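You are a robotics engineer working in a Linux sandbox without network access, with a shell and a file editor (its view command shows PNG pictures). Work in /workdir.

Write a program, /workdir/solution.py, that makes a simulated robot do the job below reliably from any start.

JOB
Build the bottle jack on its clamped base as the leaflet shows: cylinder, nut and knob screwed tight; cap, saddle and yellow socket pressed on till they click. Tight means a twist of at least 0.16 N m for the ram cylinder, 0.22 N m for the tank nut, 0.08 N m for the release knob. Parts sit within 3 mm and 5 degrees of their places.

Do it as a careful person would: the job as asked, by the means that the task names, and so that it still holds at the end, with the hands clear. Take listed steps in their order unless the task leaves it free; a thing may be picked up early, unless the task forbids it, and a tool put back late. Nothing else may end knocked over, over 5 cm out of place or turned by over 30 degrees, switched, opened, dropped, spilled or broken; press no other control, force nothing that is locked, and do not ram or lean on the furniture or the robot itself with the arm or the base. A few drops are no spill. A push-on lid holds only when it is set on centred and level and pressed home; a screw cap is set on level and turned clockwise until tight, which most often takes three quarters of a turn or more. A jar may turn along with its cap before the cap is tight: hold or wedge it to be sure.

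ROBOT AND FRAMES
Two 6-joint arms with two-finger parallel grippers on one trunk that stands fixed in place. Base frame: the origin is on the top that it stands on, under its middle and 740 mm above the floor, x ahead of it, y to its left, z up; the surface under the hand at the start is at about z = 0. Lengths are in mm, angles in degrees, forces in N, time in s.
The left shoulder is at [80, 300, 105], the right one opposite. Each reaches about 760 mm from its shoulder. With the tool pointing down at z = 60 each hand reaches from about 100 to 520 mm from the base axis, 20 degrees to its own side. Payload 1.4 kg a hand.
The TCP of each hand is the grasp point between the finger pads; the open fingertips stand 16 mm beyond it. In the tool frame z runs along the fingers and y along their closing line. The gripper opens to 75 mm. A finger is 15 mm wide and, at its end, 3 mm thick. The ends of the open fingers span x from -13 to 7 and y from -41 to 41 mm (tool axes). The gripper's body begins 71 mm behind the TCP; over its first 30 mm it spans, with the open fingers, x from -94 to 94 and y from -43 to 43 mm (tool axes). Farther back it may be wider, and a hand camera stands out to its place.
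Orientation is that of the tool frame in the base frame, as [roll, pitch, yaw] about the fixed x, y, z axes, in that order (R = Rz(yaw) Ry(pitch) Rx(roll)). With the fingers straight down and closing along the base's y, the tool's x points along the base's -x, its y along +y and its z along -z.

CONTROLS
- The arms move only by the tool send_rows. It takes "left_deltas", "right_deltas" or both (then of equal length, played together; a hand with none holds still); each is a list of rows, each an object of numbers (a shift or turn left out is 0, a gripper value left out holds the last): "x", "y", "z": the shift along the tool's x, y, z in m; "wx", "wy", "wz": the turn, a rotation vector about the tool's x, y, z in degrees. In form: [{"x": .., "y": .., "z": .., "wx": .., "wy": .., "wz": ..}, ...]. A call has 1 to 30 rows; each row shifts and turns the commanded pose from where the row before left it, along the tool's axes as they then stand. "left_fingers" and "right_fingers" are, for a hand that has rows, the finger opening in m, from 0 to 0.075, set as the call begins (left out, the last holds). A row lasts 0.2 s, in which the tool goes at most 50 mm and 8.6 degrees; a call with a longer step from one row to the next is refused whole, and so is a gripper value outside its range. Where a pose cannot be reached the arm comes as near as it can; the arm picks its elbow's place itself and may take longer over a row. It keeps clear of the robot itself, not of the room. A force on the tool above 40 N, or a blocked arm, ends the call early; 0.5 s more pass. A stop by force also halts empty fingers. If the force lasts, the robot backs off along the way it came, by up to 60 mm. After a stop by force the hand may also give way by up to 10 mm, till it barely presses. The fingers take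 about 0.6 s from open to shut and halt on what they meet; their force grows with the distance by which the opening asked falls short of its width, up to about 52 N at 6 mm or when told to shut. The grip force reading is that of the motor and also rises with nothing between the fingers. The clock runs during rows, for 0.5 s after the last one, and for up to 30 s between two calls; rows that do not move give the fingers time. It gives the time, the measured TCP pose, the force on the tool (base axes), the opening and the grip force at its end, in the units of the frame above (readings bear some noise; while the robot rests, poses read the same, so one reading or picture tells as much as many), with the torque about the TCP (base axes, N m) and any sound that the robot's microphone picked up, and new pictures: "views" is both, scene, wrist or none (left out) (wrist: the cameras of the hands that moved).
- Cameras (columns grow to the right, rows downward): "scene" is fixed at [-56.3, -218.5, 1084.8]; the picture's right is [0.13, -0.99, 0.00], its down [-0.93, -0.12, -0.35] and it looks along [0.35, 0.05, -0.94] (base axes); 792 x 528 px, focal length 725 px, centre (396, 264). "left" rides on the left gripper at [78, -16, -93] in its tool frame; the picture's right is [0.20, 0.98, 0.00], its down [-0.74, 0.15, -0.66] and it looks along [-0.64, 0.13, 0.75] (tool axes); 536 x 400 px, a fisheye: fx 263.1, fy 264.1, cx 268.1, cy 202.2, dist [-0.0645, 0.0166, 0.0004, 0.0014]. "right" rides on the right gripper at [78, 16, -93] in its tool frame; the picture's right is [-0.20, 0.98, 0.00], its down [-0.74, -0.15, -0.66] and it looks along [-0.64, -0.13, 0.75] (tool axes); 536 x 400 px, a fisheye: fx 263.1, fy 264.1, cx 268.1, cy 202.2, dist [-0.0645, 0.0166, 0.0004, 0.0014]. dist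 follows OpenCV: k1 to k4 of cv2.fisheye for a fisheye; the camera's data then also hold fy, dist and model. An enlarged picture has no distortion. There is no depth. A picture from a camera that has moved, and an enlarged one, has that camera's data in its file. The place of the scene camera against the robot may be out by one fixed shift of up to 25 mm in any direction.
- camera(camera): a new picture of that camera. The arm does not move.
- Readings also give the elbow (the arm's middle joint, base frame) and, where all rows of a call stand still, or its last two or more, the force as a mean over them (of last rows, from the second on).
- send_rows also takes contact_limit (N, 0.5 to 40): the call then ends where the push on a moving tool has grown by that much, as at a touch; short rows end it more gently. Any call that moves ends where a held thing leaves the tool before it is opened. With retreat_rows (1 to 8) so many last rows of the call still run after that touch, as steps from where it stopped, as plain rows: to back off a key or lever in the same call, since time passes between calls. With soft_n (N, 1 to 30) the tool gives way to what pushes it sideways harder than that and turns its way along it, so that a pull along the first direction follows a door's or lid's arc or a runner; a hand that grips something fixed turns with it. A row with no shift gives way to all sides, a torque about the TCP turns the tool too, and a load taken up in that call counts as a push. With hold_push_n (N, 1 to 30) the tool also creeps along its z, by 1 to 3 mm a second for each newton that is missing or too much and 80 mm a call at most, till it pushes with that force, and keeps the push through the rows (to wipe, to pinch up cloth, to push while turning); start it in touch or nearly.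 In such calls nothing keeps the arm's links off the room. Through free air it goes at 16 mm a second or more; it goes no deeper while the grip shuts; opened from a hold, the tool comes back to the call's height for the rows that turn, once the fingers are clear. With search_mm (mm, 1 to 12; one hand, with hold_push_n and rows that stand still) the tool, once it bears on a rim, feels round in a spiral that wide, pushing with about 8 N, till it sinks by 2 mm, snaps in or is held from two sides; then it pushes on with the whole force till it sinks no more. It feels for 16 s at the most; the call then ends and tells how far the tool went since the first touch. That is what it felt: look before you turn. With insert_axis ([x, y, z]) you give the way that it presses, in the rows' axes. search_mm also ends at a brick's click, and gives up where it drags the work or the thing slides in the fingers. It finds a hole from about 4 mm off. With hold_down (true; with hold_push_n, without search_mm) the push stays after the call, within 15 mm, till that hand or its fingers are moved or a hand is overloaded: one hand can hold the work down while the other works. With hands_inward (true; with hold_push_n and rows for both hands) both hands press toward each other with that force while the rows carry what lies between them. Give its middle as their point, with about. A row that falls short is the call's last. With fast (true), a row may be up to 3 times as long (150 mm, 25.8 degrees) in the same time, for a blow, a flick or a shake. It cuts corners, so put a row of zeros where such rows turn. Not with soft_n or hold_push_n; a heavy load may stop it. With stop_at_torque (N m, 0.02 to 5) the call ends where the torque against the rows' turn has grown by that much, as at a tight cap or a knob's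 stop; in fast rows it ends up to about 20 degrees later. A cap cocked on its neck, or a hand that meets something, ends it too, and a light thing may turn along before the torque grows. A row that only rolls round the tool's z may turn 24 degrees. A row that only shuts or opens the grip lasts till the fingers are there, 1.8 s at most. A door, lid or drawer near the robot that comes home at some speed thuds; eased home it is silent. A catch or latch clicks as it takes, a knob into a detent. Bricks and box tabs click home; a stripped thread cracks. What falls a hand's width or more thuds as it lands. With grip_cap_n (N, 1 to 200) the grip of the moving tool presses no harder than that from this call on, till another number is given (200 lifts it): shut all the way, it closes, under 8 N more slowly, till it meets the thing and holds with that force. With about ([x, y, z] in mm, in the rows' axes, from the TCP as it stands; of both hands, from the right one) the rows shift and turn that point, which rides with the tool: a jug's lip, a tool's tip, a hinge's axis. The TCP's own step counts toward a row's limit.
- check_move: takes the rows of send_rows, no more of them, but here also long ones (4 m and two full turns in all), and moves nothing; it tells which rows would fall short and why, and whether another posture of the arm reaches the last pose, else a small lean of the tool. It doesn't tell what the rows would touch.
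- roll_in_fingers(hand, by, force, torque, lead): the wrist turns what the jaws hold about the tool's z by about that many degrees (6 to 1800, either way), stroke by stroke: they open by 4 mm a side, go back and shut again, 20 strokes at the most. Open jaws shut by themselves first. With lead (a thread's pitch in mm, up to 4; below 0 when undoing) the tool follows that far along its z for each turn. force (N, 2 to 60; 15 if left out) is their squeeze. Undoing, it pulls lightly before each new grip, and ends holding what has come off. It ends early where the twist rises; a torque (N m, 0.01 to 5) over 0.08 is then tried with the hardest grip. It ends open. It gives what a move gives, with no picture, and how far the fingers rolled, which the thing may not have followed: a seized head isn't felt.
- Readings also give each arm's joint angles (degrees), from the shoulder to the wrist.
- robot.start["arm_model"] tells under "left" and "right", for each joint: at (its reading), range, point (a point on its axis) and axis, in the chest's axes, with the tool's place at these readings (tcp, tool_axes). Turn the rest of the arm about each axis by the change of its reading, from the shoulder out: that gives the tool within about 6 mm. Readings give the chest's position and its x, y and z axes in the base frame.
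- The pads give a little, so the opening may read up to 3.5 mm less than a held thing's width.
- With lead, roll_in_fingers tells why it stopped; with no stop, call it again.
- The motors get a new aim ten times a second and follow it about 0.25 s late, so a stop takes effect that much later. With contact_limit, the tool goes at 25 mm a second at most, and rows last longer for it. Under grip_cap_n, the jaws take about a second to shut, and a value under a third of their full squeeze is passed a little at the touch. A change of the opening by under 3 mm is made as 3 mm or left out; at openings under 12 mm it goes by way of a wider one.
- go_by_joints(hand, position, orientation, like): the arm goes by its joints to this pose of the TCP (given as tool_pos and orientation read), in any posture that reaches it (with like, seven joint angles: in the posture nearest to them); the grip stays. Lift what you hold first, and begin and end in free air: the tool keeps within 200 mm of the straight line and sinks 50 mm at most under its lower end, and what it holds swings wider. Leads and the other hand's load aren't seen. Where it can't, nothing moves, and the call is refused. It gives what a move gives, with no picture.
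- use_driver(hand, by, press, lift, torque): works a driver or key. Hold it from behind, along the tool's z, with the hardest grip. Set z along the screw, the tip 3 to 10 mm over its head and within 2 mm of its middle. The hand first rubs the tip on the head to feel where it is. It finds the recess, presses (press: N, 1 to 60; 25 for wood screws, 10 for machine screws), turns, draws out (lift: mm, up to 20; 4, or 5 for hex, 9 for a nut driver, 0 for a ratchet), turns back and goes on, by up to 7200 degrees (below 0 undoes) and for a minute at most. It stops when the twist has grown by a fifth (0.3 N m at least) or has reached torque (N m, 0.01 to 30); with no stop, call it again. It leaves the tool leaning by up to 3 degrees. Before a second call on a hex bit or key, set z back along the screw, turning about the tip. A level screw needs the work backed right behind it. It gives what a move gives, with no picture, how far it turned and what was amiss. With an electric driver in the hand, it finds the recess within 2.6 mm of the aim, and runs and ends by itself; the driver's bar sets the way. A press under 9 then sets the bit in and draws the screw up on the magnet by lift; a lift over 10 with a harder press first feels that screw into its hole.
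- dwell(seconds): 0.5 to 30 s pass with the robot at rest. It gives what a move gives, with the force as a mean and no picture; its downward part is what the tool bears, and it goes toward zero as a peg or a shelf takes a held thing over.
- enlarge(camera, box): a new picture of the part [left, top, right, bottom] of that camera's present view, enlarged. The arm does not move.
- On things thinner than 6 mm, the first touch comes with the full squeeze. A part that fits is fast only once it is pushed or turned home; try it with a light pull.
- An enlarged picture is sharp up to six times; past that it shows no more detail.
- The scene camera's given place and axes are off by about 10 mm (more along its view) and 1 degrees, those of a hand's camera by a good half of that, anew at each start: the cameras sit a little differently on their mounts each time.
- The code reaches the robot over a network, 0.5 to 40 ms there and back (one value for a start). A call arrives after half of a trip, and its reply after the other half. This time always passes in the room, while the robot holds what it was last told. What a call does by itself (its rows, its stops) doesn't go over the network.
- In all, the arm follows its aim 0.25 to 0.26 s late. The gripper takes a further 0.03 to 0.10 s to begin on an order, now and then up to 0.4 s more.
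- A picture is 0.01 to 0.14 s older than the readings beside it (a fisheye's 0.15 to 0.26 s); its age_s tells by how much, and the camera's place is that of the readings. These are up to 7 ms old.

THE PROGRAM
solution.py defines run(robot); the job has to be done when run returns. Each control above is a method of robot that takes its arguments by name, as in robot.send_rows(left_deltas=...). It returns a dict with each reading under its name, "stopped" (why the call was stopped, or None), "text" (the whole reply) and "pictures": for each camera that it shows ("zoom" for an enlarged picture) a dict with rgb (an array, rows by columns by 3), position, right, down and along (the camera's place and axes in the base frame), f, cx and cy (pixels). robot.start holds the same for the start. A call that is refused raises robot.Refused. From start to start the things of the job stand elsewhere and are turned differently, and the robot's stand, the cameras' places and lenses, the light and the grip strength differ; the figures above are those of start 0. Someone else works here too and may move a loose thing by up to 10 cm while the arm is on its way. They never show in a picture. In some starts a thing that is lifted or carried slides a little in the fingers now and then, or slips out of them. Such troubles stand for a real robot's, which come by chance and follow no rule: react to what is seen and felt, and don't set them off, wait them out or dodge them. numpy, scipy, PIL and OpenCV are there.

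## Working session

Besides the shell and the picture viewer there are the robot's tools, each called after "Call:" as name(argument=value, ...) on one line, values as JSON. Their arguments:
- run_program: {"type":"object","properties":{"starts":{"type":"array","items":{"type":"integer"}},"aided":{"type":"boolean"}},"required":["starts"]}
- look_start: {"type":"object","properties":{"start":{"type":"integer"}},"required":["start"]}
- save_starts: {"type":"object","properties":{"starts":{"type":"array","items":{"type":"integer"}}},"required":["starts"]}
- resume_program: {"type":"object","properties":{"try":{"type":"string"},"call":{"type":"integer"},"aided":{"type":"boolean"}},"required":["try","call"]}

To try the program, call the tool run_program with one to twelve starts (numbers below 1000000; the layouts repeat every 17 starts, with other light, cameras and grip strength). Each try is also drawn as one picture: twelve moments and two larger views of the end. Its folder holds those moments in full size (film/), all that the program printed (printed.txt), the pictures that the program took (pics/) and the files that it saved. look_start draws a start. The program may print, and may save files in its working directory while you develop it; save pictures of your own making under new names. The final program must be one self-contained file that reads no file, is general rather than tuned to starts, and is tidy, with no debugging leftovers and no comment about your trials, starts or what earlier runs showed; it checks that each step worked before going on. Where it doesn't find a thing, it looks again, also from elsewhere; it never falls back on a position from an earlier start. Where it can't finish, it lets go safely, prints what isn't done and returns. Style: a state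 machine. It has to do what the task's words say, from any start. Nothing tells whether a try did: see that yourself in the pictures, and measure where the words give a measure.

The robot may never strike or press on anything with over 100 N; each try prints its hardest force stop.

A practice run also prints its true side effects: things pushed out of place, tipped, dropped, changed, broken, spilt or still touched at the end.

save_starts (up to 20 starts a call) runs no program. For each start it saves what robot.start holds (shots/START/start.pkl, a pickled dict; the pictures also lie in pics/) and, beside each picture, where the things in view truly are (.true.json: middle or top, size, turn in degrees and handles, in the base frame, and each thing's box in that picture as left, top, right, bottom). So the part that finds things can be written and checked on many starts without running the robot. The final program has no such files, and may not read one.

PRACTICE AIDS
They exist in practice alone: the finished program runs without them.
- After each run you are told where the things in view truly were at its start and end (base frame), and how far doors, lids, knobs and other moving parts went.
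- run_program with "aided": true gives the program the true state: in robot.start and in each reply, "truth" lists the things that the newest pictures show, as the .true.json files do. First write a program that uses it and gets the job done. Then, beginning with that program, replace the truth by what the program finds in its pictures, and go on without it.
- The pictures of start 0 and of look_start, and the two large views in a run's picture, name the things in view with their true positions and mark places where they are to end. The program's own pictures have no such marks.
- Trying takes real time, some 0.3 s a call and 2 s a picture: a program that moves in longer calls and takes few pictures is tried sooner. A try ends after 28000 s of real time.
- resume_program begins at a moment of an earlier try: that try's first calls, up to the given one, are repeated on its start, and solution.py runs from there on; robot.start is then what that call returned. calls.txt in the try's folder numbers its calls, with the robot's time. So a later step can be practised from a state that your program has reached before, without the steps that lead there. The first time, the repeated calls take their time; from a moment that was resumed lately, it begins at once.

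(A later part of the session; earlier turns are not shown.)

```bash
cd /workdir && cat src/g_arm.py src/h_cell.py
```

```text
# ---------------------------------------------------------------------------
# Room to move
# ---------------------------------------------------------------------------

class Setback(Exception):
    """A step did not work out; the state machine looks again and goes on."""


def hand_spheres(opening):
    """Spheres (x, y, z, r in the tool frame) that fill the fingers, the body and the camera."""
    finger = np.array([
        (4, 1.5, 14.3, 1.8), (-4, 1.5, 14.3, 1.8), (3.5, 2, 8, 2.4), (-3, 2, 8, 2.4), (-9.5, 2, 8, 2.4),
        (3, 2.8, 0, 3.1), (-6, 2.8, 0, 3.1), (-15.5, 2.8, 0, 3.1), (2, 3.8, -10, 4.1), (-11, 3.8, -10, 4.1),
        (-23.5, 3.8, -10, 4.1), (0, 6, -22, 6.3), (-17, 6, -22, 6.3), (-34, 6, -22, 6.3),
        (-2, 9, -36, 9.3), (-24, 9, -36, 9.3), (-47, 9, -36, 9.3),
        (-5, 12, -53, 14), (-30, 12, -53, 14), (-56, 12, -53, 14), (-81, 12, -56, 14)])
    finger = finger + (0, opening / 2, 0, 0)
    body = [(x, y, -73, 14) for x in (-8, -32, -56, -80) for y in (-31, -10, 10, 31)]
    rest = [(-44, 0, -105, 31), (-82, 0, -93, 20), (-44, 0, -140, 31), (-44, 0, -172, 36),
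            (85, 16, -104, 21), (85, -16, -104, 21), (45, 0, -110, 16), (10, 0, -114, 14)]
    return np.vstack([finger, finger * (1, -1, 1, 1), body, rest])


def part_spheres(name, T):
    """Points spread over a part's surface, as spheres."""
    rows = SHAPES[name].rows
    rims, axes = rows[rows[:, 6] == 0], rows[rows[:, 6] > 0]
    rims = rims[::len(rims) // 60 + 1]
    depth = np.minimum(axes[:, :3] - SHAPES[name].low, SHAPES[name].high - axes[:, :3]).min(1)
    axes = axes[depth > axes[:, 6] - 0.1][::4]
    return np.c_[apply(T, np.vstack([rims, axes])[:, :3]), np.r_[rims[:, 6], axes[:, 6]]]


def link_spheres(hand, q):
    """Spheres that fill an arm's links, from its foot to its wrist; q may be a stack."""
    q = np.radians(np.atleast_2d(q))
    out = np.stack([np.cos(q[:, 0]), np.sin(q[:, 0]), 0 * q[:, 0]], 1)

    def offset(angle, ahead, up):
        c, s = np.cos(angle)[:, None], np.sin(angle)[:, None]
        return out * (ahead * c + up * s) + EZ * (up * c - ahead * s)

    shoulder = ARM_FOOT[hand] + offset(0 * q[:, 0], 20, 105)
    elbow = shoulder + offset(q[:, 1], 0, 264)
    knuckle, wrist = (elbow + offset(q[:, 1] + q[:, 2], ahead, 60) for ahead in (40, 245))
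    pitch = q[:, 1:4].sum(1)
    spheres = [(ARM_FOOT[hand] + 35 * EZ + 0 * out, 42), (shoulder - 12 * out - 12 * EZ, 50)]
    spheres += [(shoulder + (elbow - shoulder) * t, 34) for t in (0.15, 0.32, 0.5, 0.68, 0.85)] + [(elbow, 48)]
    spheres += [(knuckle + (wrist - knuckle) * t, 38) for t in (0, 0.25, 0.5, 0.75, 1)]
    spheres += [(wrist + offset(pitch, 45, -35), 36), (wrist + offset(pitch, 70, -74), 38)]
    return np.stack([np.c_[centre, np.full(len(q), r)] for centre, r in spheres], 1)


MAST = np.array([(0, 0, 20, 52)] + [(-0.4 * z, 0, 70 + z, 30) for z in range(0, 500, 35)]
                + [(-190, 0, z, 35) for z in range(560, 760, 50)] + [(-130, y, 740, 70) for y in (-45, 45)])


def sphere_gaps(centres, radii, others):
    flat = centres.reshape(-1, 3)
    return (cdist(flat, others[:, :3]) - others[:, 3]).min(1).reshape(centres.shape[:-1]) - radii


class Arm:
    """One arm: its readings, its true pose, and its moves."""

    def __init__(self, cell, hand):
        self.cell, self.hand = cell, hand
        self.play, self.load = 0.0, 0.0
        self.held, self.grip = None, None
        self.aim, self.q = self.reading(), joints_for(hand, self.reading())

    def value(self, key):
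        return self.cell.reply[f"{self.hand}_{key}"]

    def reading(self):
        return reading_pose(self.cell.reply, self.hand)

    def note_reply(self):
        q = joints_for(self.hand, self.reading())
        self.play = float(np.clip(self.play - (q[0] - self.q[0]), -FIRST_JOINT_PLAY, FIRST_JOINT_PLAY))
        self.q = q

    def stance(self):
        return Stance(self.hand, self.q, self.play, self.load)

    def tool(self):
        return self.cell.rig.tool(self.stance())

    def joints(self, T):
        return self.cell.rig.joints(self.hand, T)

    def margin(self, T):
        return joint_margin(self.joints(T))

    def other(self):
        return self.cell.arms[HANDS[1 - HANDS.index(self.hand)]]

    def spheres(self):
        spheres = hand_spheres(self.value("gripper_width"))
        return spheres if self.held is None else np.vstack([spheres, part_spheres(self.held, self.grip)])

    def clearance(self, T, spheres, ignore=(), other_arm=True):
        """For each tool pose, the least gap of the arm and these tool spheres to all that is around."""
        q = self.joints(T)
        links = link_spheres(self.hand, np.nan_to_num(q))
        centres = spheres[:, :3] @ T[:, :3, :3].transpose(0, 2, 1) + T[:, None, :3, 3]
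        own = np.linalg.norm(centres[:, :, None] - links[:, None, :7, :3], axis=3) - links[:, None, :7, 3]
        least = (own.min(2) - spheres[:, 3]).min(1) - 8
        centres = np.concatenate([centres, links[:, 4:, :3]], 1)
        radii = np.r_[spheres[:, 3], links[0, 4:, 3]]
        radii = radii + np.clip((radii - 6) * 0.35, 0, 8)
        others = self.other().body() if other_arm else np.zeros((0, 4))
        gaps = sphere_gaps(centres, radii + 8, np.vstack([MAST, others]))
        gaps = np.minimum(gaps, (centres[..., 2] - radii) * np.where(radii > 5, 1, 4))
        for name, (shape, place, spare) in self.cell.obstacles().items():
            if name not in ignore:
                gaps = np.minimum(gaps, shape.distance(apply(inv(place), centres), radii + 30) - radii - spare)
        return np.minimum(least, gaps.min(1))

    def body(self):
        spheres = self.spheres()
        spheres = spheres[spheres[:, 3] > 3]
        return np.vstack([link_spheres(self.hand, self.q)[0], np.c_[apply(self.tool(), spheres[:, :3]), spheres[:, 3] + 8]])

    # -- moves ---------------------------------------------------------------

    def send(self, aims=(), rest=2, fingers=None, **options):
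        """Lead the arm's aim through these poses; gives the reason if the robot stopped early."""
        if fingers is not None:
            options[self.hand + "_fingers"] = float(np.clip(fingers, 0, 75)) / 1000
        aims = [self.aim, *aims]
        if not np.isfinite(aims).all():
            raise Setback("a pose is out of reach")
        rows, self.aim = rows_along(aims) + [{}] * rest, aims[-1]
        for k in range(0, len(rows), 30):
            stopped = self.cell.call("send_rows", **{self.hand + "_deltas": rows[k:k + 30]}, **options)["stopped"]
            if stopped:
                self.aim = self.reading()
                return stopped
        return None

    def reading_for(self, T):
        return self.cell.rig.reading_for(self.hand, T, self.play, self.load)

    def lead(self):
        """How far the aim lies beyond where the soft joints have got to."""
        return twist_between(self.reading(), self.aim)

    def line(self, goal, step=20.0, lead=1.0, **options):
        """Go straight to a true tool pose, by at most `step` mm a row, keeping this share of the aim's lead."""
        target = self.reading_for(goal)
        if not np.isfinite(target).all():
            raise Setback("a pose is out of reach")
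        way = twist_between(self.aim, twisted(target, self.lead() * lead))
        n = max(1, math.ceil(norm(way[:3]) / step), math.ceil(norm(way[3:]) / 6))
        return self.send([twisted(self.aim, way * (k + 1) / n) for k in range(n)], **options)

    def relax(self):
        """Stop pressing on whatever the tool touches."""
        self.line(self.tool(), 6, lead=0)

    def nudge(self, goal, point, **options):
        """Move so that a point riding with the tool gets to where the goal puts it; small turns are let be."""
        tool = self.tool()
        turn = twist_between(tool, goal)[3:]
        R = rot(turn * (norm(turn) > 0.7)) @ tool[:3, :3]
        return self.line(pose(apply(goal, point) - R @ point, R), 6, **options)

    def settle(self, goal, tolerance=0.9, tries=6):
        """Work the joints' friction out of the tool's place; height counts for less."""
        for _ in range(tries):
            if norm((goal - self.tool())[:3, 3] * (1, 1, 0.7)) < tolerance:
                break
            self.nudge(goal, np.zeros(3))

    def push(self):
        """The force with which the tool presses down."""
        force = self.cell.reply.get(self.hand + "_mean force") or self.value("ft_force")
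        return force[2] + 9.81 * self.load

    def jaws(self, opening, squeeze=200):
        self.send(rest=3, fingers=opening, grip_cap_n=squeeze)
        return self.value("gripper_width")

    def way_is_clear(self, q0, q1, spheres, ends, wanted):
        """Whether the joint-space line keeps the wanted gap, which may taper to that at the route's ends."""
        n = int(np.abs((q1 - q0) * (1, 1, 1, 0.6, 0.5, 0.3)).max() / 2) + 2
        qs = q0 + np.outer(np.linspace(0, 1, n), q1 - q0)
        rig = self.cell.rig
        T = rig.foot(self.hand) @ forward(self.hand, qs + rig.errors(self.hand)[0])
        needed = np.min([gap - 1.5 + 0.12 * np.linalg.norm(T[:, :3, 3] - at, axis=1) for at, gap in ends], 0)
        return bool((self.clearance(T, spheres) > np.minimum(needed, wanted)).all())

    def route(self, goal):
        """Joint waypoints from here to a true tool pose, or None."""
        q0, q1, spheres = self.q, joints_for(self.hand, self.reading_for(goal)), self.spheres()
        if joint_margin(q1) < -0.5:
            return None
        T = np.array([self.tool(), goal])
        ends = list(zip(T[:, :3, 3], self.clearance(T, spheres)))

        def folded(q, by):
            back = np.clip(q[1] + 10, -0.4 * by, 0.6 * by)
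            return np.clip(q - (0, back, by - back, 0, 0, 0), np.maximum(JOINT_LOW, (-999, -999, -56, -999, -999, -999)), JOINT_HIGH)

        lifts = sorted(((a, b) for a in (0, 10, 22, 36, 52) for b in (0, 10, 22, 36, 52)), key=sum)
        options = [[folded(q0, a)] * (a > 0) + [folded(q1, b)] * (b > 0) for a, b in lifts]
        high = [np.r_[q[0], -12, -22, -8, 0, q[5] / 2] for q in (q0, q1)]
        options += [[folded(q0, a)] + high + [folded(q1, b)] for a in (0, 15, 35) for b in (0, 15, 35)]
        known = {}
        for wanted in (28, 12):
            for vias in options:
                path = [q0] + vias + [q1]
                for a, b in zip(path, path[1:]):
                    key = wanted, a.tobytes(), b.tobytes()
                    if key not in known:
                        known[key] = self.way_is_clear(a, b, spheres, ends, wanted)
                    if not known[key]:
                        break
                else:
                    return path
        return None

    def travel(self, goal):
        """Go to a true tool pose by a way that is clear of everything known."""
        path = self.route(goal)
        if path is None:
            raise Setback("no clear way for the arm")
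        fine = np.vstack([np.linspace(a, b, int(np.abs(b - a).max() * 3) + 2) for a, b in zip(path, path[1:])])
        poses = forward(self.hand, fine)
        shifts = np.linalg.norm(np.diff(poses[:, :3, 3], axis=0), axis=1)
        turns = np.degrees(np.linalg.norm(np.diff(poses[:, :3, :3], axis=0), axis=(1, 2)) / math.sqrt(2))
        effort = np.r_[0, np.cumsum(np.maximum(shifts / 40, turns / 7.4))]
        marks = np.linspace(0.4, effort[-1] - 0.3, math.ceil(effort[-1]) + 1) if effort[-1] > 1 else []
        picks = np.r_[0, np.searchsorted(effort, marks), len(poses) - 1].astype(int)
        stopped = self.send([twisted(T, np.r_[0, 0, 10 * self.load, 0, 0, 0]) for T in poses[picks[1:]]], 1)
        if stopped:
            raise Setback(f"the arm was stopped on its way ({stopped})")

    def rise(self, height):
        """Lift the tool straight up to a height, leaning it outward where the wrist needs that."""
        poses = [self.reading()]
        while poses[-1][2, 3] < height:
            T = shifted(poses[-1], 12 * EZ)
            axis = np.cross(unit((T[:3, 3] - ARM_FOOT[self.hand]) * (1, 1, 0)), EZ)
            leaned = [twisted(T, np.r_[0, 0, 0, axis * lean]) for lean in range(9)]
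            poses.append(next((T for T in leaned if joint_margin(joints_for(self.hand, T)) > 2), leaned[4]))
        return self.send(poses[1:], 0) if len(poses) > 1 else None

    def park(self):
        """Fold the arm up on its own side, out of the other's way."""
        q = np.array([55.0 if self.hand == "left" else -55.0, -25, -10, -8, 0, 0])
        if np.abs(self.q - q).max() > 8:
            self.travel(self.cell.rig.tool(Stance(self.hand, q)))


# ---------------------------------------------------------------------------
# The work cell: robot, cameras and what is known of the things
# ---------------------------------------------------------------------------

WALL = Shape(Hull(box(-1500, 1500, 385, 600, 0, 1500).corners, [(0, 1), (2, 6)]))
PIXELS_PER_MM = 6.0
FREE_VIEW = unit((0, -0.36, 1))


class Cell:
    def __init__(self, robot):
        self.robot, self.reply = robot, robot.start
        self.lenses = robot.start["pictures"]
        mounts = {hand: inv(reading_pose(self.reply, hand)) @ camera_pose(self.lenses[hand]) for hand in HANDS}
        self.rig = Rig(dict(mounts, scene=camera_pose(self.lenses["scene"])))
        self.arms = {hand: Arm(self, hand) for hand in HANDS}
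        self.things, self.built, self.heard = {}, {}, []

    def call(self, control, **arguments):
        try:
            self.reply = getattr(self.robot, control)(**arguments)
        except self.robot.Refused as why:
            raise Setback(f"the robot refused a move ({why})") from None
        for arm in self.arms.values():
            arm.note_reply()
        self.heard += re.findall(r"snap|click|pop|crack|thud", " ".join(re.findall(r"heard:.*", self.reply["text"])))
        trace(self, control, arguments)  # dev
        return self.reply

    def obstacles(self):
        """Shape, pose and extra berth of all that the arms must keep off."""
        known = {name: (SHAPES[name], T, 8 if name == "leaflet" else 0) for name, T in self.things.items()}
        if "jack" in self.things:
            known["wall"] = WALL, self.things["jack"], 0
        return known

    # -- pictures ------------------------------------------------------------

    def stance(self, camera):
        return self.arms[camera].stance() if camera in HANDS else None

    def pixels(self, camera, X):
        """Where points of the camera's frame lie in its plain picture."""
        lens = self.lenses[camera]
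        xy = X[:, :2] / np.maximum(X[:, 2:], 1.0)
        if lens.get("model") == "fisheye":
            r = np.linalg.norm(xy, axis=1, keepdims=True) + 1e-9
            angle = np.arctan(r)
            xy = xy / r * angle * np.polyval(np.r_[lens["dist"][::-1], 1], angle ** 2)
        return xy * (lens["f"], lens.get("fy", lens["f"])) + (lens["cx"], lens["cy"])

    def shoot(self, camera, points=None):
        """An enlarged picture that takes in these points of the base frame, or the camera's free view."""
        size = np.array(self.lenses[camera]["rgb"].shape[1::-1])
        sharpest = math.inf
        if points is not None:
            X = apply(inv(self.rig.camera(self.stance(camera))), points)
            uv, sharpest = np.clip(self.pixels(camera, X), 0, size), PIXELS_PER_MM * max(X[:, 2].mean(), 50)
            middle, half = (uv.min(0) + uv.max(0)) / 2, np.maximum(np.ptp(uv, axis=0) / 2, size[1] / 13)
            frame = np.r_[np.maximum(middle - half, 0), np.minimum(middle + half, size)]
        else:
            frame = np.tile(size, 2) * ((0.2, 0.08, 0.8, 0.62) if camera in HANDS else (0, 0, 1, 1))
        picture = Picture(self.robot.enlarge(camera=camera, box=[int(v) for v in frame])["pictures"]["zoom"], sharpest)
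        picture.camera, picture.stance = camera, None
        if camera in HANDS:
            arm = self.arms[camera]
            q = joints_for(camera, picture.told @ inv(self.rig.mounts[camera]))
            picture.stance = Stance(camera, q, arm.play, arm.load)
        return picture

    def cover(self, picture, ignore=()):
        """A test for which points of a picture's frame lie behind the fingers or other known things."""
        to_camera = inv(self.rig.camera(picture.stance))
        covers = [(SHAPES[name], inv(to_camera @ T), -0.3) for name, T in self.things.items() if name not in ignore]
        if picture.camera in HANDS:
            arm, mount = self.arms[picture.camera], self.rig.mount(picture.camera)
            if "hand" not in ignore:
                covers.append((hand_shape(round(arm.value("gripper_width"))), mount, 0.5))
            if arm.held is not None and arm.held not in ignore:
                covers.append((SHAPES[arm.held], inv(arm.grip) @ mount, 0.6))

        def hidden(X):
            hit = np.zeros(len(X), bool)
            for shape, back, margin in covers:
                Y, eye = apply(back, X), back[:3, 3]
                near = np.linalg.norm(np.cross(unit(Y - eye), shape.middle - eye), axis=1) < shape.radius + 2
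                if near.any():
                    hit[near] |= shape.hides(Y[near], eye, margin)
            return hit

        return hidden

    def viewpoints(self, arm, target, distances, slants):
        """Tool poses, clear of everything, from which the hand's camera sees a point beside its fingers."""
        looks = np.array([rot(EZ * turn) @ rot(EY * (180 - slant)) @ rot(EZ * roll) @ swing(FREE_VIEW, EZ)
                          for slant in slants for turn in range(0, 360, 30) for roll in range(0, 360, 30)])
        T = np.tile(np.eye(4), (len(distances), len(looks), 1, 1))
        T[..., :3, :3] = looks
        T[..., :3, 3] = target - np.array(distances)[:, None, None] * (looks @ FREE_VIEW)
        T = T.reshape(-1, 4, 4) @ inv(self.rig.mount(arm.hand))
        T = T[arm.margin(T) > 4]
        return T[arm.clearance(T, arm.spheres()) > 30] if len(T) else T

    def sight(self, camera, name, T, cov, picture=None):
        """A thing's pose as one camera sees it, given where it should be; None if it is not there."""
        shape = SHAPES[name]
        spare = 3 + 2.5 * np.sqrt(cov.diagonal()[:3])
        picture = picture or self.shoot(camera, apply(T, shape.corners) + unit(
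            (shape.corners - shape.middle) @ T[:3, :3].T) * spare)
        guess, doubt = self.rig.expect_thing(picture.stance, T)
        eye = self.rig.camera(picture.stance)
        fit = Fit(picture, shape, guess, 2 * doubt + both(eye).T @ cov @ both(eye), self.cover(picture, [name])).search()
        log("sight", camera, name, fit.score, fit.share, twist_between(T, eye @ fit.T))  # dev
        keep(picture, name, fit)  # dev
        return eye @ fit.T if fit.score > 0.42 and fit.share > 0.15 else None

    def sight_held(self, arm, slide, pivot):
        """Measure how a hand holds its part, which may have slid (mm) and pivoted (degrees) between the pads."""
        shape, mount = SHAPES[arm.held], self.rig.mount(arm.hand)
        picture = self.shoot(arm.hand, apply(arm.tool() @ arm.grip, shape.corners + unit(shape.corners - shape.middle) * (2 + slide)))
        lever = both(mount).T @ twist_columns(np.eye(3), 4 * EZ, arm.grip[:3, 3])
        cov = lever @ spreads(slide, 0.4, slide, 0.5, pivot, 0.5) @ lever.T
        variants = [inv(mount) @ pose(4 * EZ, rot(EY * a)) @ pose(-4 * EZ) @ arm.grip
                    for a in sorted(range(-3 * int(pivot / 1.2), 3 * int(pivot / 1.2) + 1, 3), key=abs)]
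        fit = Fit(picture, shape, variants[0], cov, self.cover(picture, [arm.held])).search(variants)
        log("held", arm.held, fit.score, fit.share, twist_between(arm.tool() @ arm.grip, arm.tool() @ mount @ fit.T))  # dev
        keep(picture, arm.held + "_held", fit)  # dev
        if fit.score > 0.42:
            arm.grip = mount @ fit.T
        return fit.score > 0.42

    # -- calibration ---------------------------------------------------------

    def sight_fingers(self, arm):
        """Measure where the hand's camera sits against its fingers."""
        opening = arm.value("gripper_width")
        picture = self.shoot(arm.hand, apply(arm.tool(), [(0, side * (opening / 2 + 22), z)
                                                           for side in (1, -1) for z in (28, -25)]))
        guess, cov = self.rig.prior(self.rig.expect_fingers, picture.stance)
        nearer = unit(guess[:3, 3]) * min(6.0, math.sqrt(cov[2, 2]))
        fit = Fit(picture, hand_shape(opening), guess, cov).search([shifted(guess, nearer * k) for k in (0, -1, 1)], 5)
        log("fingers", arm.hand, opening, fit.score, twist_between(guess, fit.T))  # dev
        if fit.score > 0.55:
            self.rig.learn(self.rig.expect_fingers, picture.stance, fit)
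        return fit.score > 0.55

    def sight_jack(self, camera, picture=None):
        """Measure a camera's pose against the jack's base, and learn from it."""
        picture = picture or self.shoot(camera, apply(self.rig.jack(), JACK_FRAME))
        guess, cov = self.rig.prior(self.rig.expect_jack, picture.stance)
        cov = cov + spreads(1, 1, 1, 0.2, 0.2, 0.2)
        sight = unit(guess[:3, 3])
        depth, roll = math.sqrt(sight @ cov[:3, :3] @ sight), math.sqrt(sight @ cov[3:, 3:] @ sight)
        variants = [twisted(guess, np.r_[sight * a, sight * b]) for a in ((0, -12, 12) if depth > 6 else (0,))
                    for b in ((0, -3.5, 3.5, -7, 7) if roll > 2 else (0,))]
        fit = Fit(picture, SHAPES["jack"], guess, cov, self.cover(picture, ["jack"])).search(variants)
        good = fit.score > 0.5 and fit.share > 0.25
        log("jack", camera, fit.score, fit.share, twist_between(guess, fit.T))  # dev
        keep(picture, "jack", fit)  # dev
        if good:
            self.rig.learn(self.rig.expect_jack, picture.stance, fit)
            self.things["jack"] = self.rig.jack()
            self.things.update({name: self.rig.jack() @ T for name, T in self.built.items()})
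            return self.rig.camera(picture.stance) @ fit.T
        return None


JACK_FRAME = np.array([(-75, -45, 0), (-75, -25, 25), (-45, 55, 0), (118, 55, 0), (148, -25, 25), (148, -45, 0),
                       (118, -65, 0), (-45, -65, 0), (92, 28, 90)])
```

```bash
cd /workdir && cat src/i_plan.py src/k_work.py; cat w/exp4.py w/exp5.py w/dev.py w/mk.sh w/lg w/lib.py w/ov.py w/a5.py w/ld.py w/lay.py
```

```text
# ---------------------------------------------------------------------------
# The parts, in the leaflet's order, and how to get each to its seat
# ---------------------------------------------------------------------------

@dataclasses.dataclass(frozen=True)
class Part:
    seat: tuple          # its foot in the jack's frame, when home
    width: float         # across the grip
    band: tuple          # the heights between which it can be gripped
    heights: tuple       # where to grip it
    squeeze: float       # N
    mass: float          # kg
    fine: float          # the close fit begins this far over the seat
    clear: float         # it is free of the jack this far over the seat
    onto: str = "jack"   # the thing that centres it
    finish: str = "set"
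    torque: float = 0.0  # N m that count as tight
    lean: float = 20.0   # the favoured lean of the tool
    yaws: int = 24       # like grips around its axis


PARTS = {
    "knob": Part((50, -40, 22), 23.7, (22.5, 32), (27,), 20, 0.04, 12, 12, finish="screw", torque=0.08, lean=10),
    "cap": Part((50, 34, 24), 18, (1, 13.4), (8,), 30, 0.01, 8, 8, finish="press", lean=10),
    "seal": Part((0, 0, 18), 58, (0, 3.4), (1.8,), 8, 0.01, 9, 9, lean=0),
    "cylinder": Part((0, 0, 19), 32, (10, 101), (70, 85), 35, 0.25, 8, 8, finish="screw", torque=0.16),
    "ram": Part((0, 0, 19), 24, (114, 132.5), (125,), 45, 0.4, 112, 112, "cylinder", lean=30),
    "tank": Part((0, 0, 21.5), 56, (5, 99), (65, 80), 30, 0.25, 5.5, 140, lean=30),
    "nut": Part((0, 0, 121.5), 44, (10.5, 22.5), (17,), 30, 0.15, 21.5, 40, "ram", "screw", 0.22, yaws=6),
    "saddle": Part((0, 0, 153), 30, (0.5, 15), (8,), 40, 0.07, 8, 8, "ram", "press"),
    "plunger": Part((92, -2, 24), 12, (39, 58), (50,), 25, 0.05, 36, 36),
    "socket": Part((92, 2, 74), 19, (22.3, 22.3), (22.3,), 40, 0.05, 10, 10, finish="press", lean=10, yaws=1),
}
FINGERS_DOWN = np.diag([-1.0, 1.0, -1.0])
HOVER = 14.0
IMPOSSIBLE = -1000.0


def jaw_opening(name, gap=5.0):
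    return min(75.0, PARTS[name].width + 2 * gap + 6 * (name == "nut"))


@functools.lru_cache(maxsize=None)
def grasps(name):
    """Tool poses in the part's frame, the worth of each, and its three ways out (shifts in the tool's axes)."""
    part, shape, found = PARTS[name], SHAPES[name], []
    if name == "socket":
        frames = [pose((0, y, 0)) @ spin(yaw) for y in (4, 14) for yaw in (90, -90)]
        contact = np.linspace((0, -31, 22.3), (0, 31, 22.3), 80)
    else:
        frames, contact = [np.eye(4)], np.outer(np.linspace(*part.band, 80), EZ)
    length = norm(contact[-1] - contact[0])
    hand, shut = hand_spheres(part.width + 3), np.vstack([hand_spheres(0), hand_spheres(part.width / 2)])
    depths = (12.5, 13.5) if name == "seal" else (0, 4, 8, 10.5) if length < 20 or name == "socket" else (0,)
    for frame, lean, height, depth in itertools.product(frames, range(-170, 181, 10), part.heights, depths):
        G = frame @ pose(height * EZ, rot(EY * -lean) @ FINGERS_DOWN) @ pose(-depth * EZ)
        x, _, z = apply(inv(G), contact).T
        pad = length * np.mean((z < 16) & (z > -14) & (x < 6) & (x > 0.886 * z - 20))
        if (shape.distance(apply(G, hand[:, :3]), 45) - hand[:, 3] < 4 * (hand[:, 2] < -60)).any():
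            continue
        ways = []
        for way in (-EZ, unit(-EZ - 0.8 * EX), unit(EX - 0.25 * EZ)):
            reaches = np.arange(10, 125, 5)
            gaps = (shape.distance(apply(G, shut[:, :3] + reaches[:, None, None] * way), 55) - shut[:, 3]).min(1)
            hits = (shape.distance(apply(G, hand[:, :3] + reaches[:, None, None] * way), 45) - hand[:, 3]).min() < 0
            ways.append(way * reaches[np.argmax(gaps > 12)] if gaps.max() > 12 and not hits else np.full(3, np.nan))
        found.append((G, 3 * min(pad / min(length, 18), 1) - 3 - abs(lean - part.lean) / 40 - depth / 30, ways))
    return tuple(np.array(column) for column in zip(*found))


def raised(T, height):
    T = np.array(T)
    T[..., 2, 3] += height
    return T


def backed_off(T, way):
    T = np.array(T)
    T[..., :3, 3] += (T[..., :3, :3] @ way[..., None])[..., 0]
    return T


class Site:
    """A pose of a part, and how well each grasp of each hand can take or leave it there."""

    def __init__(self, cell, name, T, lift, seat=False):
        self.cell, self.name, self.T, self.lift, self.seat = cell, name, T, lift, seat
        self.screwing = seat and PARTS[name].finish == "screw"
        yaws = 24 if self.screwing else PARTS[name].yaws
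        self.turns = np.array([spin(360 * k / yaws) for k in range(yaws)])
        G, _, ways = grasps(name)
        tools = T @ self.turns @ G[:, None]
        self.merit, self.checked = np.full((2, *tools.shape[:2], 3), IMPOSSIBLE), False
        for merit, arm in zip(self.merit, cell.arms.values()):
            g, k = np.nonzero(tools[..., 2, 2] < -0.15)
            reach = arm.margin(tools[g, k]) > 2
            g, k = g[reach], k[reach]
            margin = np.min([arm.margin(raised(tools[g, k], height)) for height in (0, lift)], 0)
            sideways = np.abs(arm.joints(tools[g, k])[:, 4:]) @ (1 / 150, 1 / 300)
            for w in range(3):
                least = np.minimum(margin, arm.margin(backed_off(tools[g, k], ways[g, w])) + 1)
                merit[g, k, w] = np.where(least > 2, np.minimum(least - 8, 0) / 5 - sideways - 0.4 * w, IMPOSSIBLE)
        self.sum_up()

    def check_room(self):
        """Take into account what stands around."""
        G, _, ways = grasps(self.name)
        tools, spheres = self.T @ self.turns @ G[:, None], hand_spheres(jaw_opening(self.name, 4))
        for merit, arm in zip(self.merit, self.cell.arms.values()):
            room = np.full(tools.shape[:2], -1.0)
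            pending = merit.max(2) > IMPOSSIBLE
            for height in (self.lift, 2.0 * (self.name == "seal")):
                if pending.any():
                    gaps = arm.clearance(raised(tools[pending], height), spheres, [self.name], False)
                    room[pending] = gaps if height == self.lift else np.minimum(room[pending], gaps)
                    pending &= room > 0
            for w in range(3):
                g, k = np.nonzero(pending & (merit[..., w] > IMPOSSIBLE))
                gaps = np.full(room.shape, -1.0)
                if len(g):
                    gaps[g, k] = np.min([room[g, k]] + [
                        arm.clearance(backed_off(tools[g, k], ways[g, w] * share), spheres, [self.name], False)
                        for share in (0.45, 1)], 0)
                merit[..., w] = np.where(gaps > 0, merit[..., w] - 6 / (np.abs(gaps) + 1.5), IMPOSSIBLE)
                pending &= gaps < np.minimum(room, 6)
        self.checked = True
        self.sum_up()

    def sum_up(self):
        self.total = self.merit.max(3)
        if self.screwing:
            free = np.cumprod([np.roll(self.total > -4, k, axis=2) for k in range(1, 9)], 0)
            self.sweep = 15 * free.sum(0)
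            self.total = np.where(self.sweep >= 60, self.total + (self.sweep - 120) / 40, IMPOSSIBLE)
        self.worth = self.total.max(2)

    def hold(self, hand, g):
        """The best way for a hand to use a grasp here."""
        G, _, ways = grasps(self.name)
        k = self.total[hand, g].argmax()
        return Hold(self.cell.arms[HANDS[hand]], self.T, self.turns[k] @ G[g], ways[g, self.merit[hand, g, k].argmax()],
                    self.lift, self.sweep[hand, g, k] if self.screwing else 0)


@dataclasses.dataclass
class Hold:
    arm: Arm
    part: np.ndarray    # the part's pose
    grasp: np.ndarray   # the tool in the part's frame
    way: np.ndarray     # the way out of it
    lift: float
    sweep: float        # degrees that the tool can turn clockwise from here

    def tool(self):
        return self.part @ self.grasp


def best_chain(sites):
    """The best chain of legs from the first site to the last, each leg a pair of holds; and its worth."""
    grasp_worth = grasps(sites[0].name)[1]
    while True:
        worth = np.array([site.worth + grasp_worth / 2 for site in sites]).reshape(len(sites), -1)
        legs = np.array([(worth + row).max(1) for row in worth]) - 3
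        chains, totals = [[0, k] for k in range(len(sites))], legs[0]
        for _ in range(2):
            longer = totals[:, None] + legs
            chains = [chains[via] + [k] if longer[via, k] > totals[k] else chains[k]
                      for k, via in enumerate(longer.argmax(0))]
            totals = np.maximum(totals, longer.max(0))
        chain = chains[-1]
        if totals[-1] < IMPOSSIBLE / 2:
            return [], IMPOSSIBLE
        unchecked = [sites[k] for k in chain if not sites[k].checked]
        if not unchecked:
            choices = [divmod(int((worth[a] + worth[b]).argmax()), len(grasp_worth)) for a, b in zip(chain, chain[1:])]
            return [(sites[a].hold(*c), sites[b].hold(*c)) for a, b, c in zip(chain, chain[1:], choices)], totals[-1] + 3
        unchecked[0].check_room()


# ---------------------------------------------------------------------------
# Handling: take a part, set it on its seat, fasten it, let go
# ---------------------------------------------------------------------------

def resting(across, yaw=3.0):
    """How far a thing that stands on the table may be off."""
    return spreads(across, across, 0.3, 0.2, 0.2, yaw)


def take(cell, name, hold):
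    """Look at a part from close by, grip it and lift it."""
    arm, part = hold.arm, PARTS[name]
    arm.jaws(jaw_opening(name, 8))
    arm.travel(backed_off(hold.tool(), hold.way))
    for share, doubt in ((0.4, 5.0), (0.0, 1.5)):
        seen = cell.sight(arm.hand, name, hold.part, resting(doubt))
        if seen is None:
            raise Setback(f"the {name} is not where it was")
        hold.part = cell.things[name] = seen
        if share:
            arm.settle(backed_off(hold.tool(), hold.way), tolerance=4, tries=2)
        arm.line(backed_off(hold.tool(), hold.way * share + unit(hold.way) * 2), step=8)
    arm.settle(hold.tool())
    width = arm.jaws(0, part.squeeze)
    if not part.width - 6 < width < part.width + 3:
        raise Setback(f"the fingers did not close on the {name}")
    seen = cell.sight(arm.hand, name, hold.part, spreads(1, 1, 0.3, 0.7, 0.7, 3))
    arm.held, arm.grip, arm.load = name, inv(arm.tool()) @ (hold.part if seen is None else seen), part.mass
    del cell.things[name]
    arm.line(raised(arm.tool(), hold.lift + 6), step=6)
    cell.sight_held(arm, 1, 1)


def find_seat(cell, arm, name):
    """The part's seat as this hand's camera sees it from where it is."""
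    part = PARTS[name]
    jack = cell.sight_jack(arm.hand)
    jack = cell.rig.jack() if jack is None else jack
    seat = jack @ pose(part.seat)
    if part.onto != "jack":
        under = jack @ cell.built[part.onto]
        seen = cell.sight(arm.hand, part.onto, under, spreads(0.5, 0.5, 0.3, 0.2, 0.2, 0.1))
        if seen is not None:
            top = SHAPES[part.onto].high * EZ
            seat = shifted(seat, (apply(seen, top) - apply(under, top)) * (1, 1, 0))
    return seat


def tool_over(arm, seat, height):
    """The tool pose that puts the held part straight over its seat, at about the tool's present heading."""
    lying = inv(seat) @ arm.tool() @ arm.grip
    turn = 0.0 if arm.held == "socket" else heading(lying[:3, 0])
    return seat @ pose(height * EZ) @ spin(turn) @ inv(arm.grip)


def height_over(arm, seat):
    return (inv(seat) @ arm.tool() @ arm.grip)[2, 3]


def lower(arm, seat, height, step):
    """Bring the held part down its seat's axis, correcting its course at each step."""
    while True:
        now = height_over(arm, seat)
        arm.nudge(tool_over(arm, seat, max(height, now - step)), arm.grip[:3, 3])
        if now - step <= height:
            return


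def set_on(cell, name, hold):
    arm, part = hold.arm, PARTS[name]
    arm.travel(raised(hold.tool(), hold.lift))
    cell.sight_held(arm, 2, 2)
    seat = find_seat(cell, arm, name)
    lower(arm, seat, part.clear + 8, 10)
    lower(arm, seat, part.fine + 5, 20)
    cell.sight_held(arm, 0.5, 0.5)
    seat = find_seat(cell, arm, name)
    for k in range(30):
        off = (inv(seat) @ arm.tool() @ arm.grip)[:3, 3]
        if off[2] < part.fine - 3:
            break
        touching = arm.push() > 4
        if touching:
            cell.sight_held(arm, 1, 1)
            off = (inv(seat) @ arm.tool() @ arm.grip)[:3, 3]
            if off[2] < part.fine - 1.5 or k > 18:
                break
        astray = norm(off[:2]) > 0.45 and part.fine < off[2] < part.fine + 2.5
        arm.nudge(tool_over(arm, seat, off[2] - 1.3 * (not touching and not astray)), arm.grip[:3, 3])
    log("entered", off, (inv(cell.rig.jack()) @ seat)[:3, 3])  # dev
    for k in range(30):
        if arm.push() > 5:
            break
        height = height_over(arm, seat)
        arm.line(raised(arm.tool(), -np.clip(height / 3, 2, 10)), 6, lead=np.array([0.8, 0.8, 1, 1, 1, 1]))
    cell.sight_held(arm, 1, 1)
    log("stalled", (inv(seat) @ arm.tool() @ arm.grip)[:3, 3])  # dev
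    return seat


def let_go(cell, name, hold):
    arm = hold.arm
    arm.relax()
    cell.things[name] = arm.tool() @ arm.grip
    arm.jaws(jaw_opening(name))
    arm.held, arm.load = None, 0.0
    arm.line(backed_off(arm.tool(), hold.way), step=8)


def stroke(arm, axis, start, degrees, step=6.0, press=0.0, **options):
    """Turn the tool about an upright axis, clockwise from above, from a pose on."""
    n = math.ceil(abs(degrees) / step)
    tools = [axis @ spin(-degrees * k / n) @ inv(axis) @ start for k in range(n + 1)]
    return arm.send([raised(arm.reading_for(T), -press) for T in tools], **options)


def boot(robot):
    c=Cell(robot);rng=np.random.default_rng(0)
    for a in c.arms.values(): a.rise(220)
    for a in c.arms.values(): a.park()
    robot.camera(camera='scene')
    for n,t in TRUTH.items(): c.things[n]=true_pose(t)
    J=c.things['stand']@pose((-238,-50,0));c.rig.x[:3]=c.rig.mean[:3]=[J[0,3],J[1,3],heading(J[:3,0])];c.rig.cov[:3,:3]=spreads(25,25,3)
    c.things['jack']=J
    for a in sorted(c.arms.values(),key=lambda a:norm(ARM_FOOT[a.hand]-J[:3,3])):
        V=c.viewpoints(a,apply(c.rig.jack(),(36,0,20)),(260,330,400),(15,35,55))
        for i in range(6):
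            try: a.travel(V[rng.integers(len(V))])
            except Setback as e: log(e);continue
            if i<2: a.jaws((25,75)[i]);c.sight_fingers(a)
            c.sight_jack(a.hand)
        a.park()
    return c
def locate(c,n):
    T=true_pose(TRUTH[n]);a=c.arms['left' if T[1,3]>0 else 'right'];a.other().park()
    V=c.viewpoints(a,apply(T,SHAPES[n].middle),(220,280,340),(20,40))
    a.travel(V[np.argmin(np.abs(a.joints(V)-a.q).max(1))])
    S=c.sight(a.hand,n,T,resting(14))
    d=(S-T)[:3,3]*(1,1,0)
    for m,t in TRUTH.items():
        if m not in c.built: c.things[m]=shifted(true_pose(t),d)
    c.things[n]=S
def show(c,n):
    c.robot.camera(camera='scene');t=TRUTH[n];log('TRUTH',n,t['call'],t['centre'],t['yaw'],t['tilt'],t['foot_top_z'],{k:v for k,v in t.items() if k not in('name','centre','size','yaw','tilt','foot_top_z','call','box')})
def step(c,n):
    p=PARTS[n];locate(c,n)
    legs,w=best_chain([Site(c,n,c.things[n],28 if n in('ram','plunger') else 15),Site(c,n,c.rig.jack()@pose(p.seat),p.clear+HOVER,True)])
    A,B=legs[0];a=A.arm;log('PLAN',n,a.hand,w,angle_between(A.grasp[:3,2],-EZ),A.grasp[2,3],B.sweep)
    a.other().park();take(c,n,A);seat=set_on(c,n,B)
    snapshot(c,n+'_set');show(c,n)
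    if p.finish=='screw':
        sw=B.sweep if n!='nut' else B.sweep//60*60;top=tool_over(a,seat,height_over(a,seat)+.7);a.load=0
        for i in range(30):
            st=stroke(a,seat,top,sw,press=4,stop_at_torque=p.torque*1.5);show(c,n)
            if st: break
            a.relax();a.jaws(jaw_opening(n));top=raised(top,-1.4*sw/360)
            stroke(a,seat,seat@spin(-sw)@inv(seat)@top,-sw,step=8);a.settle(top,1.5,tries=2);a.jaws(0,p.squeeze)
        snapshot(c,n+'_tight')
    elif p.finish=='press':
        for f in range(14):
            if 'snap' in c.heard or a.push()>28: break
            a.nudge(tool_over(a,seat,height_over(a,seat)-2.5),a.grip[:3,3])
        c.heard.clear()
    let_go(c,n,B);show(c,n)
    J=c.sight_jack(a.hand);S=c.sight(a.hand,n,c.things[n],spreads(1,1,3,1,1,10))
    c.built[n]=inv(J if J is not None else c.rig.jack())@(S if S is not None else c.things[n]);log('BUILT',n,twist_between(pose(p.seat),c.built[n]))
def run(robot):
    robot=Spy(robot)
    c=restore(robot,RESUME) if RESUME else boot(robot)
    try:
        for n in PARTS:
            if n in c.built or n not in STEPS: continue
            snapshot(c,n);step(c,n)
    except Exception:
        import traceback;log(traceback.format_exc())
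def run(robot):
    robot=Spy(robot);c=restore(robot,'/workdir/runs/011_start4/state_knob_tight.pkl');a=c.arms['right'];rng=np.random.default_rng(1)
    a.jaws(0,200);q0=a.q.copy();KP=np.array([80,80,80,10,10,10.])
    def wr(F,M):
        p,ax,T=chain('right',a.q);tau=np.cross(ax,(T[:3,3]-p)/1000)@F+ax@M
        G=forward('right',a.q+np.degrees(tau/KP));w=twist_between(a.aim,G);n=int(max(norm(w[3:])/3,norm(w[:3])/10))+1
        a.send([twisted(a.aim,w*(k+1)/n) for k in range(n)],rest=4);log('want',np.array(F),np.array(M),'got',c.reply['right_wrist_torque'],[k for k in c.reply if 'mean' in k])
    for i in range(14): wr(rng.normal(0,2.5,3)-(0,0,3),rng.normal(0,.15,3)*(1,1,0))
    for f in (5,10,20): wr((0,0,-f),(0,0,0))
    for m in (0,.1,.2,.3,.4,.5,.6,.8,1,1.2,1.5,2,2.5):
        wr((0,0,0),(0,0,-m));show(c,'knob');log('heading',heading(a.tool()[:3,1]))
import pickle,time,os
LOG=open('log.txt','w');T0=time.time()
np.set_printoptions(precision=2,suppress=True,linewidth=200)
cv2.setNumThreads(1)
NCALL=[0];REC=open('rec.pkl','wb')
def log(*a): print(f'[{NCALL[0]}|{time.time()-T0:.0f}|{time.process_time():.0f}]',*[round(float(x),2) if isinstance(x,(float,np.floating)) else x for x in a],file=LOG,flush=True)
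NAMES={'tank seal':'seal','jack ram':'ram','oil tank':'tank','pump plunger':'plunger','overload valve cap':'cap','release knob':'knob','ram cylinder':'cylinder','tank nut':'nut','jack saddle':'saddle','handle socket':'socket','valve stand':'stand','tube rack':'rack','seal rest':'rest','leaflet':'leaflet'}
TRUTH={}
def true_pose(t): return pose((*t['centre'][:2],t['foot_top_z'][0] if not t['tilt'] else 0),rot(EZ*(t['yaw']+30*(t['name']=='tank nut'))))
class Spy:
    def __init__(s,r):
        s.r=r;s.start=r.start;s.Refused=r.Refused;s.note(r.start)
    def note(s,r):
        for t in r.get('truth') or []: TRUTH[NAMES.get(t['name'],t['name'])]=dict(t,call=NCALL[0])
    def __getattr__(s,n):
        def f(**k):
            NCALL[0]+=1
            r=getattr(s.r,n)(**k);s.note(r);return r
        return f
def pack(p,cell):
    return dict(jpg=cv2.imencode('.png',p.rgb)[1],f=p.f,cx=p.centre[0]+.5,cy=p.centre[1]+.5,position=p.told[:3,3],right=p.told[:3,0],down=p.told[:3,1],along=p.told[:3,2],camera=p.camera,
      stance=None if p.stance is None else (p.stance.hand,p.stance.q,p.stance.play),opening=cell.arms[p.camera].value('gripper_width') if p.stance else 0)

def keep(pic,name,fit):
    os.makedirs('ov',exist_ok=True)
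    im=(255*(pic.rgb[:,:,::-1]/255.)**(1/1.4)).astype(np.uint8)
    X,_=fit.samples(fit.T)
    for u in pic.project(X): cv2.circle(im,(int(round(u[0]*16)),int(round(u[1]*16))),14,(255,255,0),-1,cv2.LINE_AA,4)
    cv2.putText(im,f'{NCALL[0]} {name} {fit.score:.2f}',(5,25),0,.9,(255,0,255),2)
    cv2.imwrite(f'ov/{NCALL[0]:04d}_{name}.jpg',im)
def trace(c,control,k):
    h='left' if 'left_deltas' in k or k.get('hand')=='left' else 'right';a=c.arms[h];r=c.reply
    pickle.dump((NCALL[0],h,a.aim,a.reading(),r.get(h+'_mean force') or r[h+'_ft_force'],r[h+'_wrist_torque'],a.load,a.held,r['stopped']),REC);REC.flush()
    T=a.tool() if a.held is None else a.tool()@a.grip
    if 'jack' in c.things: T=inv(c.things['jack'])@T
    o={q:(round(v,3) if isinstance(v,float) else v) for q,v in k.items() if q not in('left_deltas','right_deltas','insert_axis','about')}
    extra=[l for l in r['text'].split('\n') if not l.startswith(('left_','right_','chest','t:','truth','left joints','right joints'))]
    log('   >',h[0],len(k.get(h+'_deltas',[])),' '.join(f'{q.split("_")[-2 if q.endswith(("_n","_mm")) else -1]}={v}' for q,v in o.items()),r['t'],T[:3,3].round(1),'tilt',np.degrees(T[:2,2]).round(1),'F',np.array(r.get(h+'_mean force') or r[h+'_ft_force']).round(1),'L',a.lead()[:3].round(1),'Tz',r[h+'_wrist_torque'][2],'w',a.value('gripper_width'),a.value('grip_force'),*[e[:130] for e in extra])
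def snapshot(c,tag):
    r=c.rig
    pickle.dump(dict(call=NCALL[0],lenses=c.lenses,mounts=r.mounts,x=r.x,mean=r.mean,cov=r.cov,s=[(s['expect'].__name__,None if s['stance'] is None else s['stance'].__dict__,s['fit']) for s in r.sightings],things=c.things,built=c.built,truth=TRUTH,arms={h:(a.play,a.load,a.held,a.grip,a.aim) for h,a in c.arms.items()}),open(f'state_{tag}.pkl','wb'))
    log('SNAPSHOT',tag,NCALL[0])
def restore(robot,path):
    d=pickle.load(open(path,'rb'));robot.start=dict(robot.start,pictures=d['lenses']);c=Cell(robot);r=c.rig
    r.mounts,r.x,r.mean,r.cov=d['mounts'],d['x'],d['mean'],d['cov'];c.things,c.built=d['things'],d['built'];NCALL[0]=d['call'];TRUTH.update(d['truth'])
    for e,st,f in d['s']:
        s=None
        if st: s=Stance(st['hand'],st['q']);s.__dict__.update(st)
        r.sightings.append(dict(expect=getattr(r,e),stance=s,fit=f,x=None))
    for h,v in d['arms'].items(): a=c.arms[h];a.play,a.load,a.held,a.grip,a.aim=v
    return c
#!/bin/bash
cd /workdir; (echo 'import os; os.environ["OPENBLAS_NUM_THREADS"]="1"'; cat src/[a-y]_*.py w/dev.py "$@") > solution.py; python3 -m py_compile solution.py
#!/bin/bash
# lg run from to
cat /workdir/runs/$1*/log.txt | awk -F'[[|]' -v a=${2:-0} -v b=${3:-99999} '{if($0~/^\[[0-9]+\|/)n=$2; if(n+0>=a+0&&n+0<=b+0)print}' | sed -E 's/ (right|left) joints allow.*//; s/^\[([0-9]+)\|[0-9]+\|[0-9]+\]/\1/; s/\[ +/[/g; s/ +\]/]/g' | tr -s ' ' | cut -c1-220
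import glob,pickle,sys,time,os
for _f in sorted(glob.glob('/workdir/src/[a-y]_*.py')): exec(compile(open(_f).read(),_f,'exec'))
np.set_printoptions(precision=2,suppress=True,linewidth=170)
def overlay(pic,items,scale=1,gain=1.0):
    im=(255*(pic.rgb[:,:,::-1]/255.)**(1/gain)).astype(np.uint8)
    im=cv2.resize(im,None,fx=scale,fy=scale,interpolation=cv2.INTER_CUBIC)
    for k,(shape,T) in enumerate(items):
        X,_=shape.visible_edges(inv(T)[:3,3])
        for u in (pic.project(apply(T,X))+0.5)*scale-0.5:
            if np.abs(u).max()<1e4: cv2.circle(im,(int(round(u[0]*16)),int(round(u[1]*16))),12,[(255,255,0),(255,0,255),(0,255,255),(0,255,0)][k%4],-1,cv2.LINE_AA,4)
    return im
def grid(ims,cols,size=None,name='/workdir/w/t.png'):
    if size: ims=[cv2.resize(i,size,interpolation=cv2.INTER_AREA) for i in ims]
    ims=list(ims)
    while len(ims)%cols: ims.append(np.zeros_like(ims[0]))
    cv2.imwrite(name,np.vstack([np.hstack(ims[i:i+cols]) for i in range(0,len(ims),cols)]))
def log(*a): print(*[round(float(x),2) if isinstance(x,(float,np.floating)) else x for x in a])
def keep(*a): pass
def trace(*a): pass
from lib import *
run=glob.glob(f'/workdir/runs/{sys.argv[1]}*')[0]
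fs=sorted(glob.glob(run+'/ov/*.jpg'));sel=[]
for a in sys.argv[2:]:
    lo,_,hi=a.partition('-');sel+=[f for f in fs if int(lo)<=int(os.path.basename(f)[:4])<=int(hi or lo)]
n=len(sel);cols=min(n,3 if n<=6 else 4 if n<=12 else 6);s=min(450,1300//cols)
grid([cv2.imread(f) for f in sel],cols,(s,s))
from lib import *
def recs(run):
    f=open(glob.glob(f'/workdir/runs/{run}*/rec.pkl')[0],'rb');D=[]
    while True:
        try: D.append(pickle.load(f))
        except EOFError: return D
if __name__=='__main__':
  E=[];Tq=[]
  for n,h,aim,rd,F,M,load,held,st in recs(sys.argv[1]):
    q=joints_for(h,rd);p,a,T=chain(h,q)
    Tq.append(np.cross(a,(T[:3,3]-p)/1000)@F+a@M);E.append(np.radians(q-joints_for(h,aim)))
  E=np.array(E);Tq=np.array(Tq)
  for j in range(6):
    c=np.polyfit(E[:,j],Tq[:,j],1);print(j,c,np.std(Tq[:,j]-np.polyval(c,E[:,j])).round(3),np.std(Tq[:,j]).round(3))
from lib import *
def unpack(d):
    d=dict(d,rgb=cv2.imdecode(d['jpg'],1));p=Picture(d);p.camera=d['camera'];p.stance=None if d['stance'] is None else Stance(*d['stance']);p.opening=d.get('opening',75);return p
def true_pose(t): return pose((*t['centre'][:2],t['foot_top_z'][0] if not t['tilt'] else 0),rot(EZ*t['yaw']))
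def load(run):
    o=pickle.load(open(f'/workdir/runs/{run}/out.pkl','rb'));r=Rig(o['mounts']);r.x=o['x'];r.cov=o['cov'];o['rig']=r;return o
from lib import *
import json
NAMES={'tank seal':'seal','jack ram':'ram','oil tank':'tank','pump plunger':'plunger','overload valve cap':'cap','release knob':'knob','ram cylinder':'cylinder','tank nut':'nut','jack saddle':'saddle','handle socket':'socket','valve stand':'stand','tube rack':'rack','seal rest':'rest','leaflet':'leaflet'}
def layout(s):
    o={}
    for c in ('scene','left','right'):
        for t in json.load(open(f'/workdir/shots/{s}/pics/000_{c}.true.json'))['things']:
            o[NAMES[t['name']]]=pose((*t['centre'][:2],t['foot_top_z'][0] if not t['tilt'] else 0),rot(EZ*(t['yaw']+30*(t['name']=='tank nut'))))
    return o
def cell_for(s):
    class R: start=pickle.load(open(f'/workdir/shots/{s}/start.pkl','rb'))
    c=Cell(R);c.things=layout(s);return c
```

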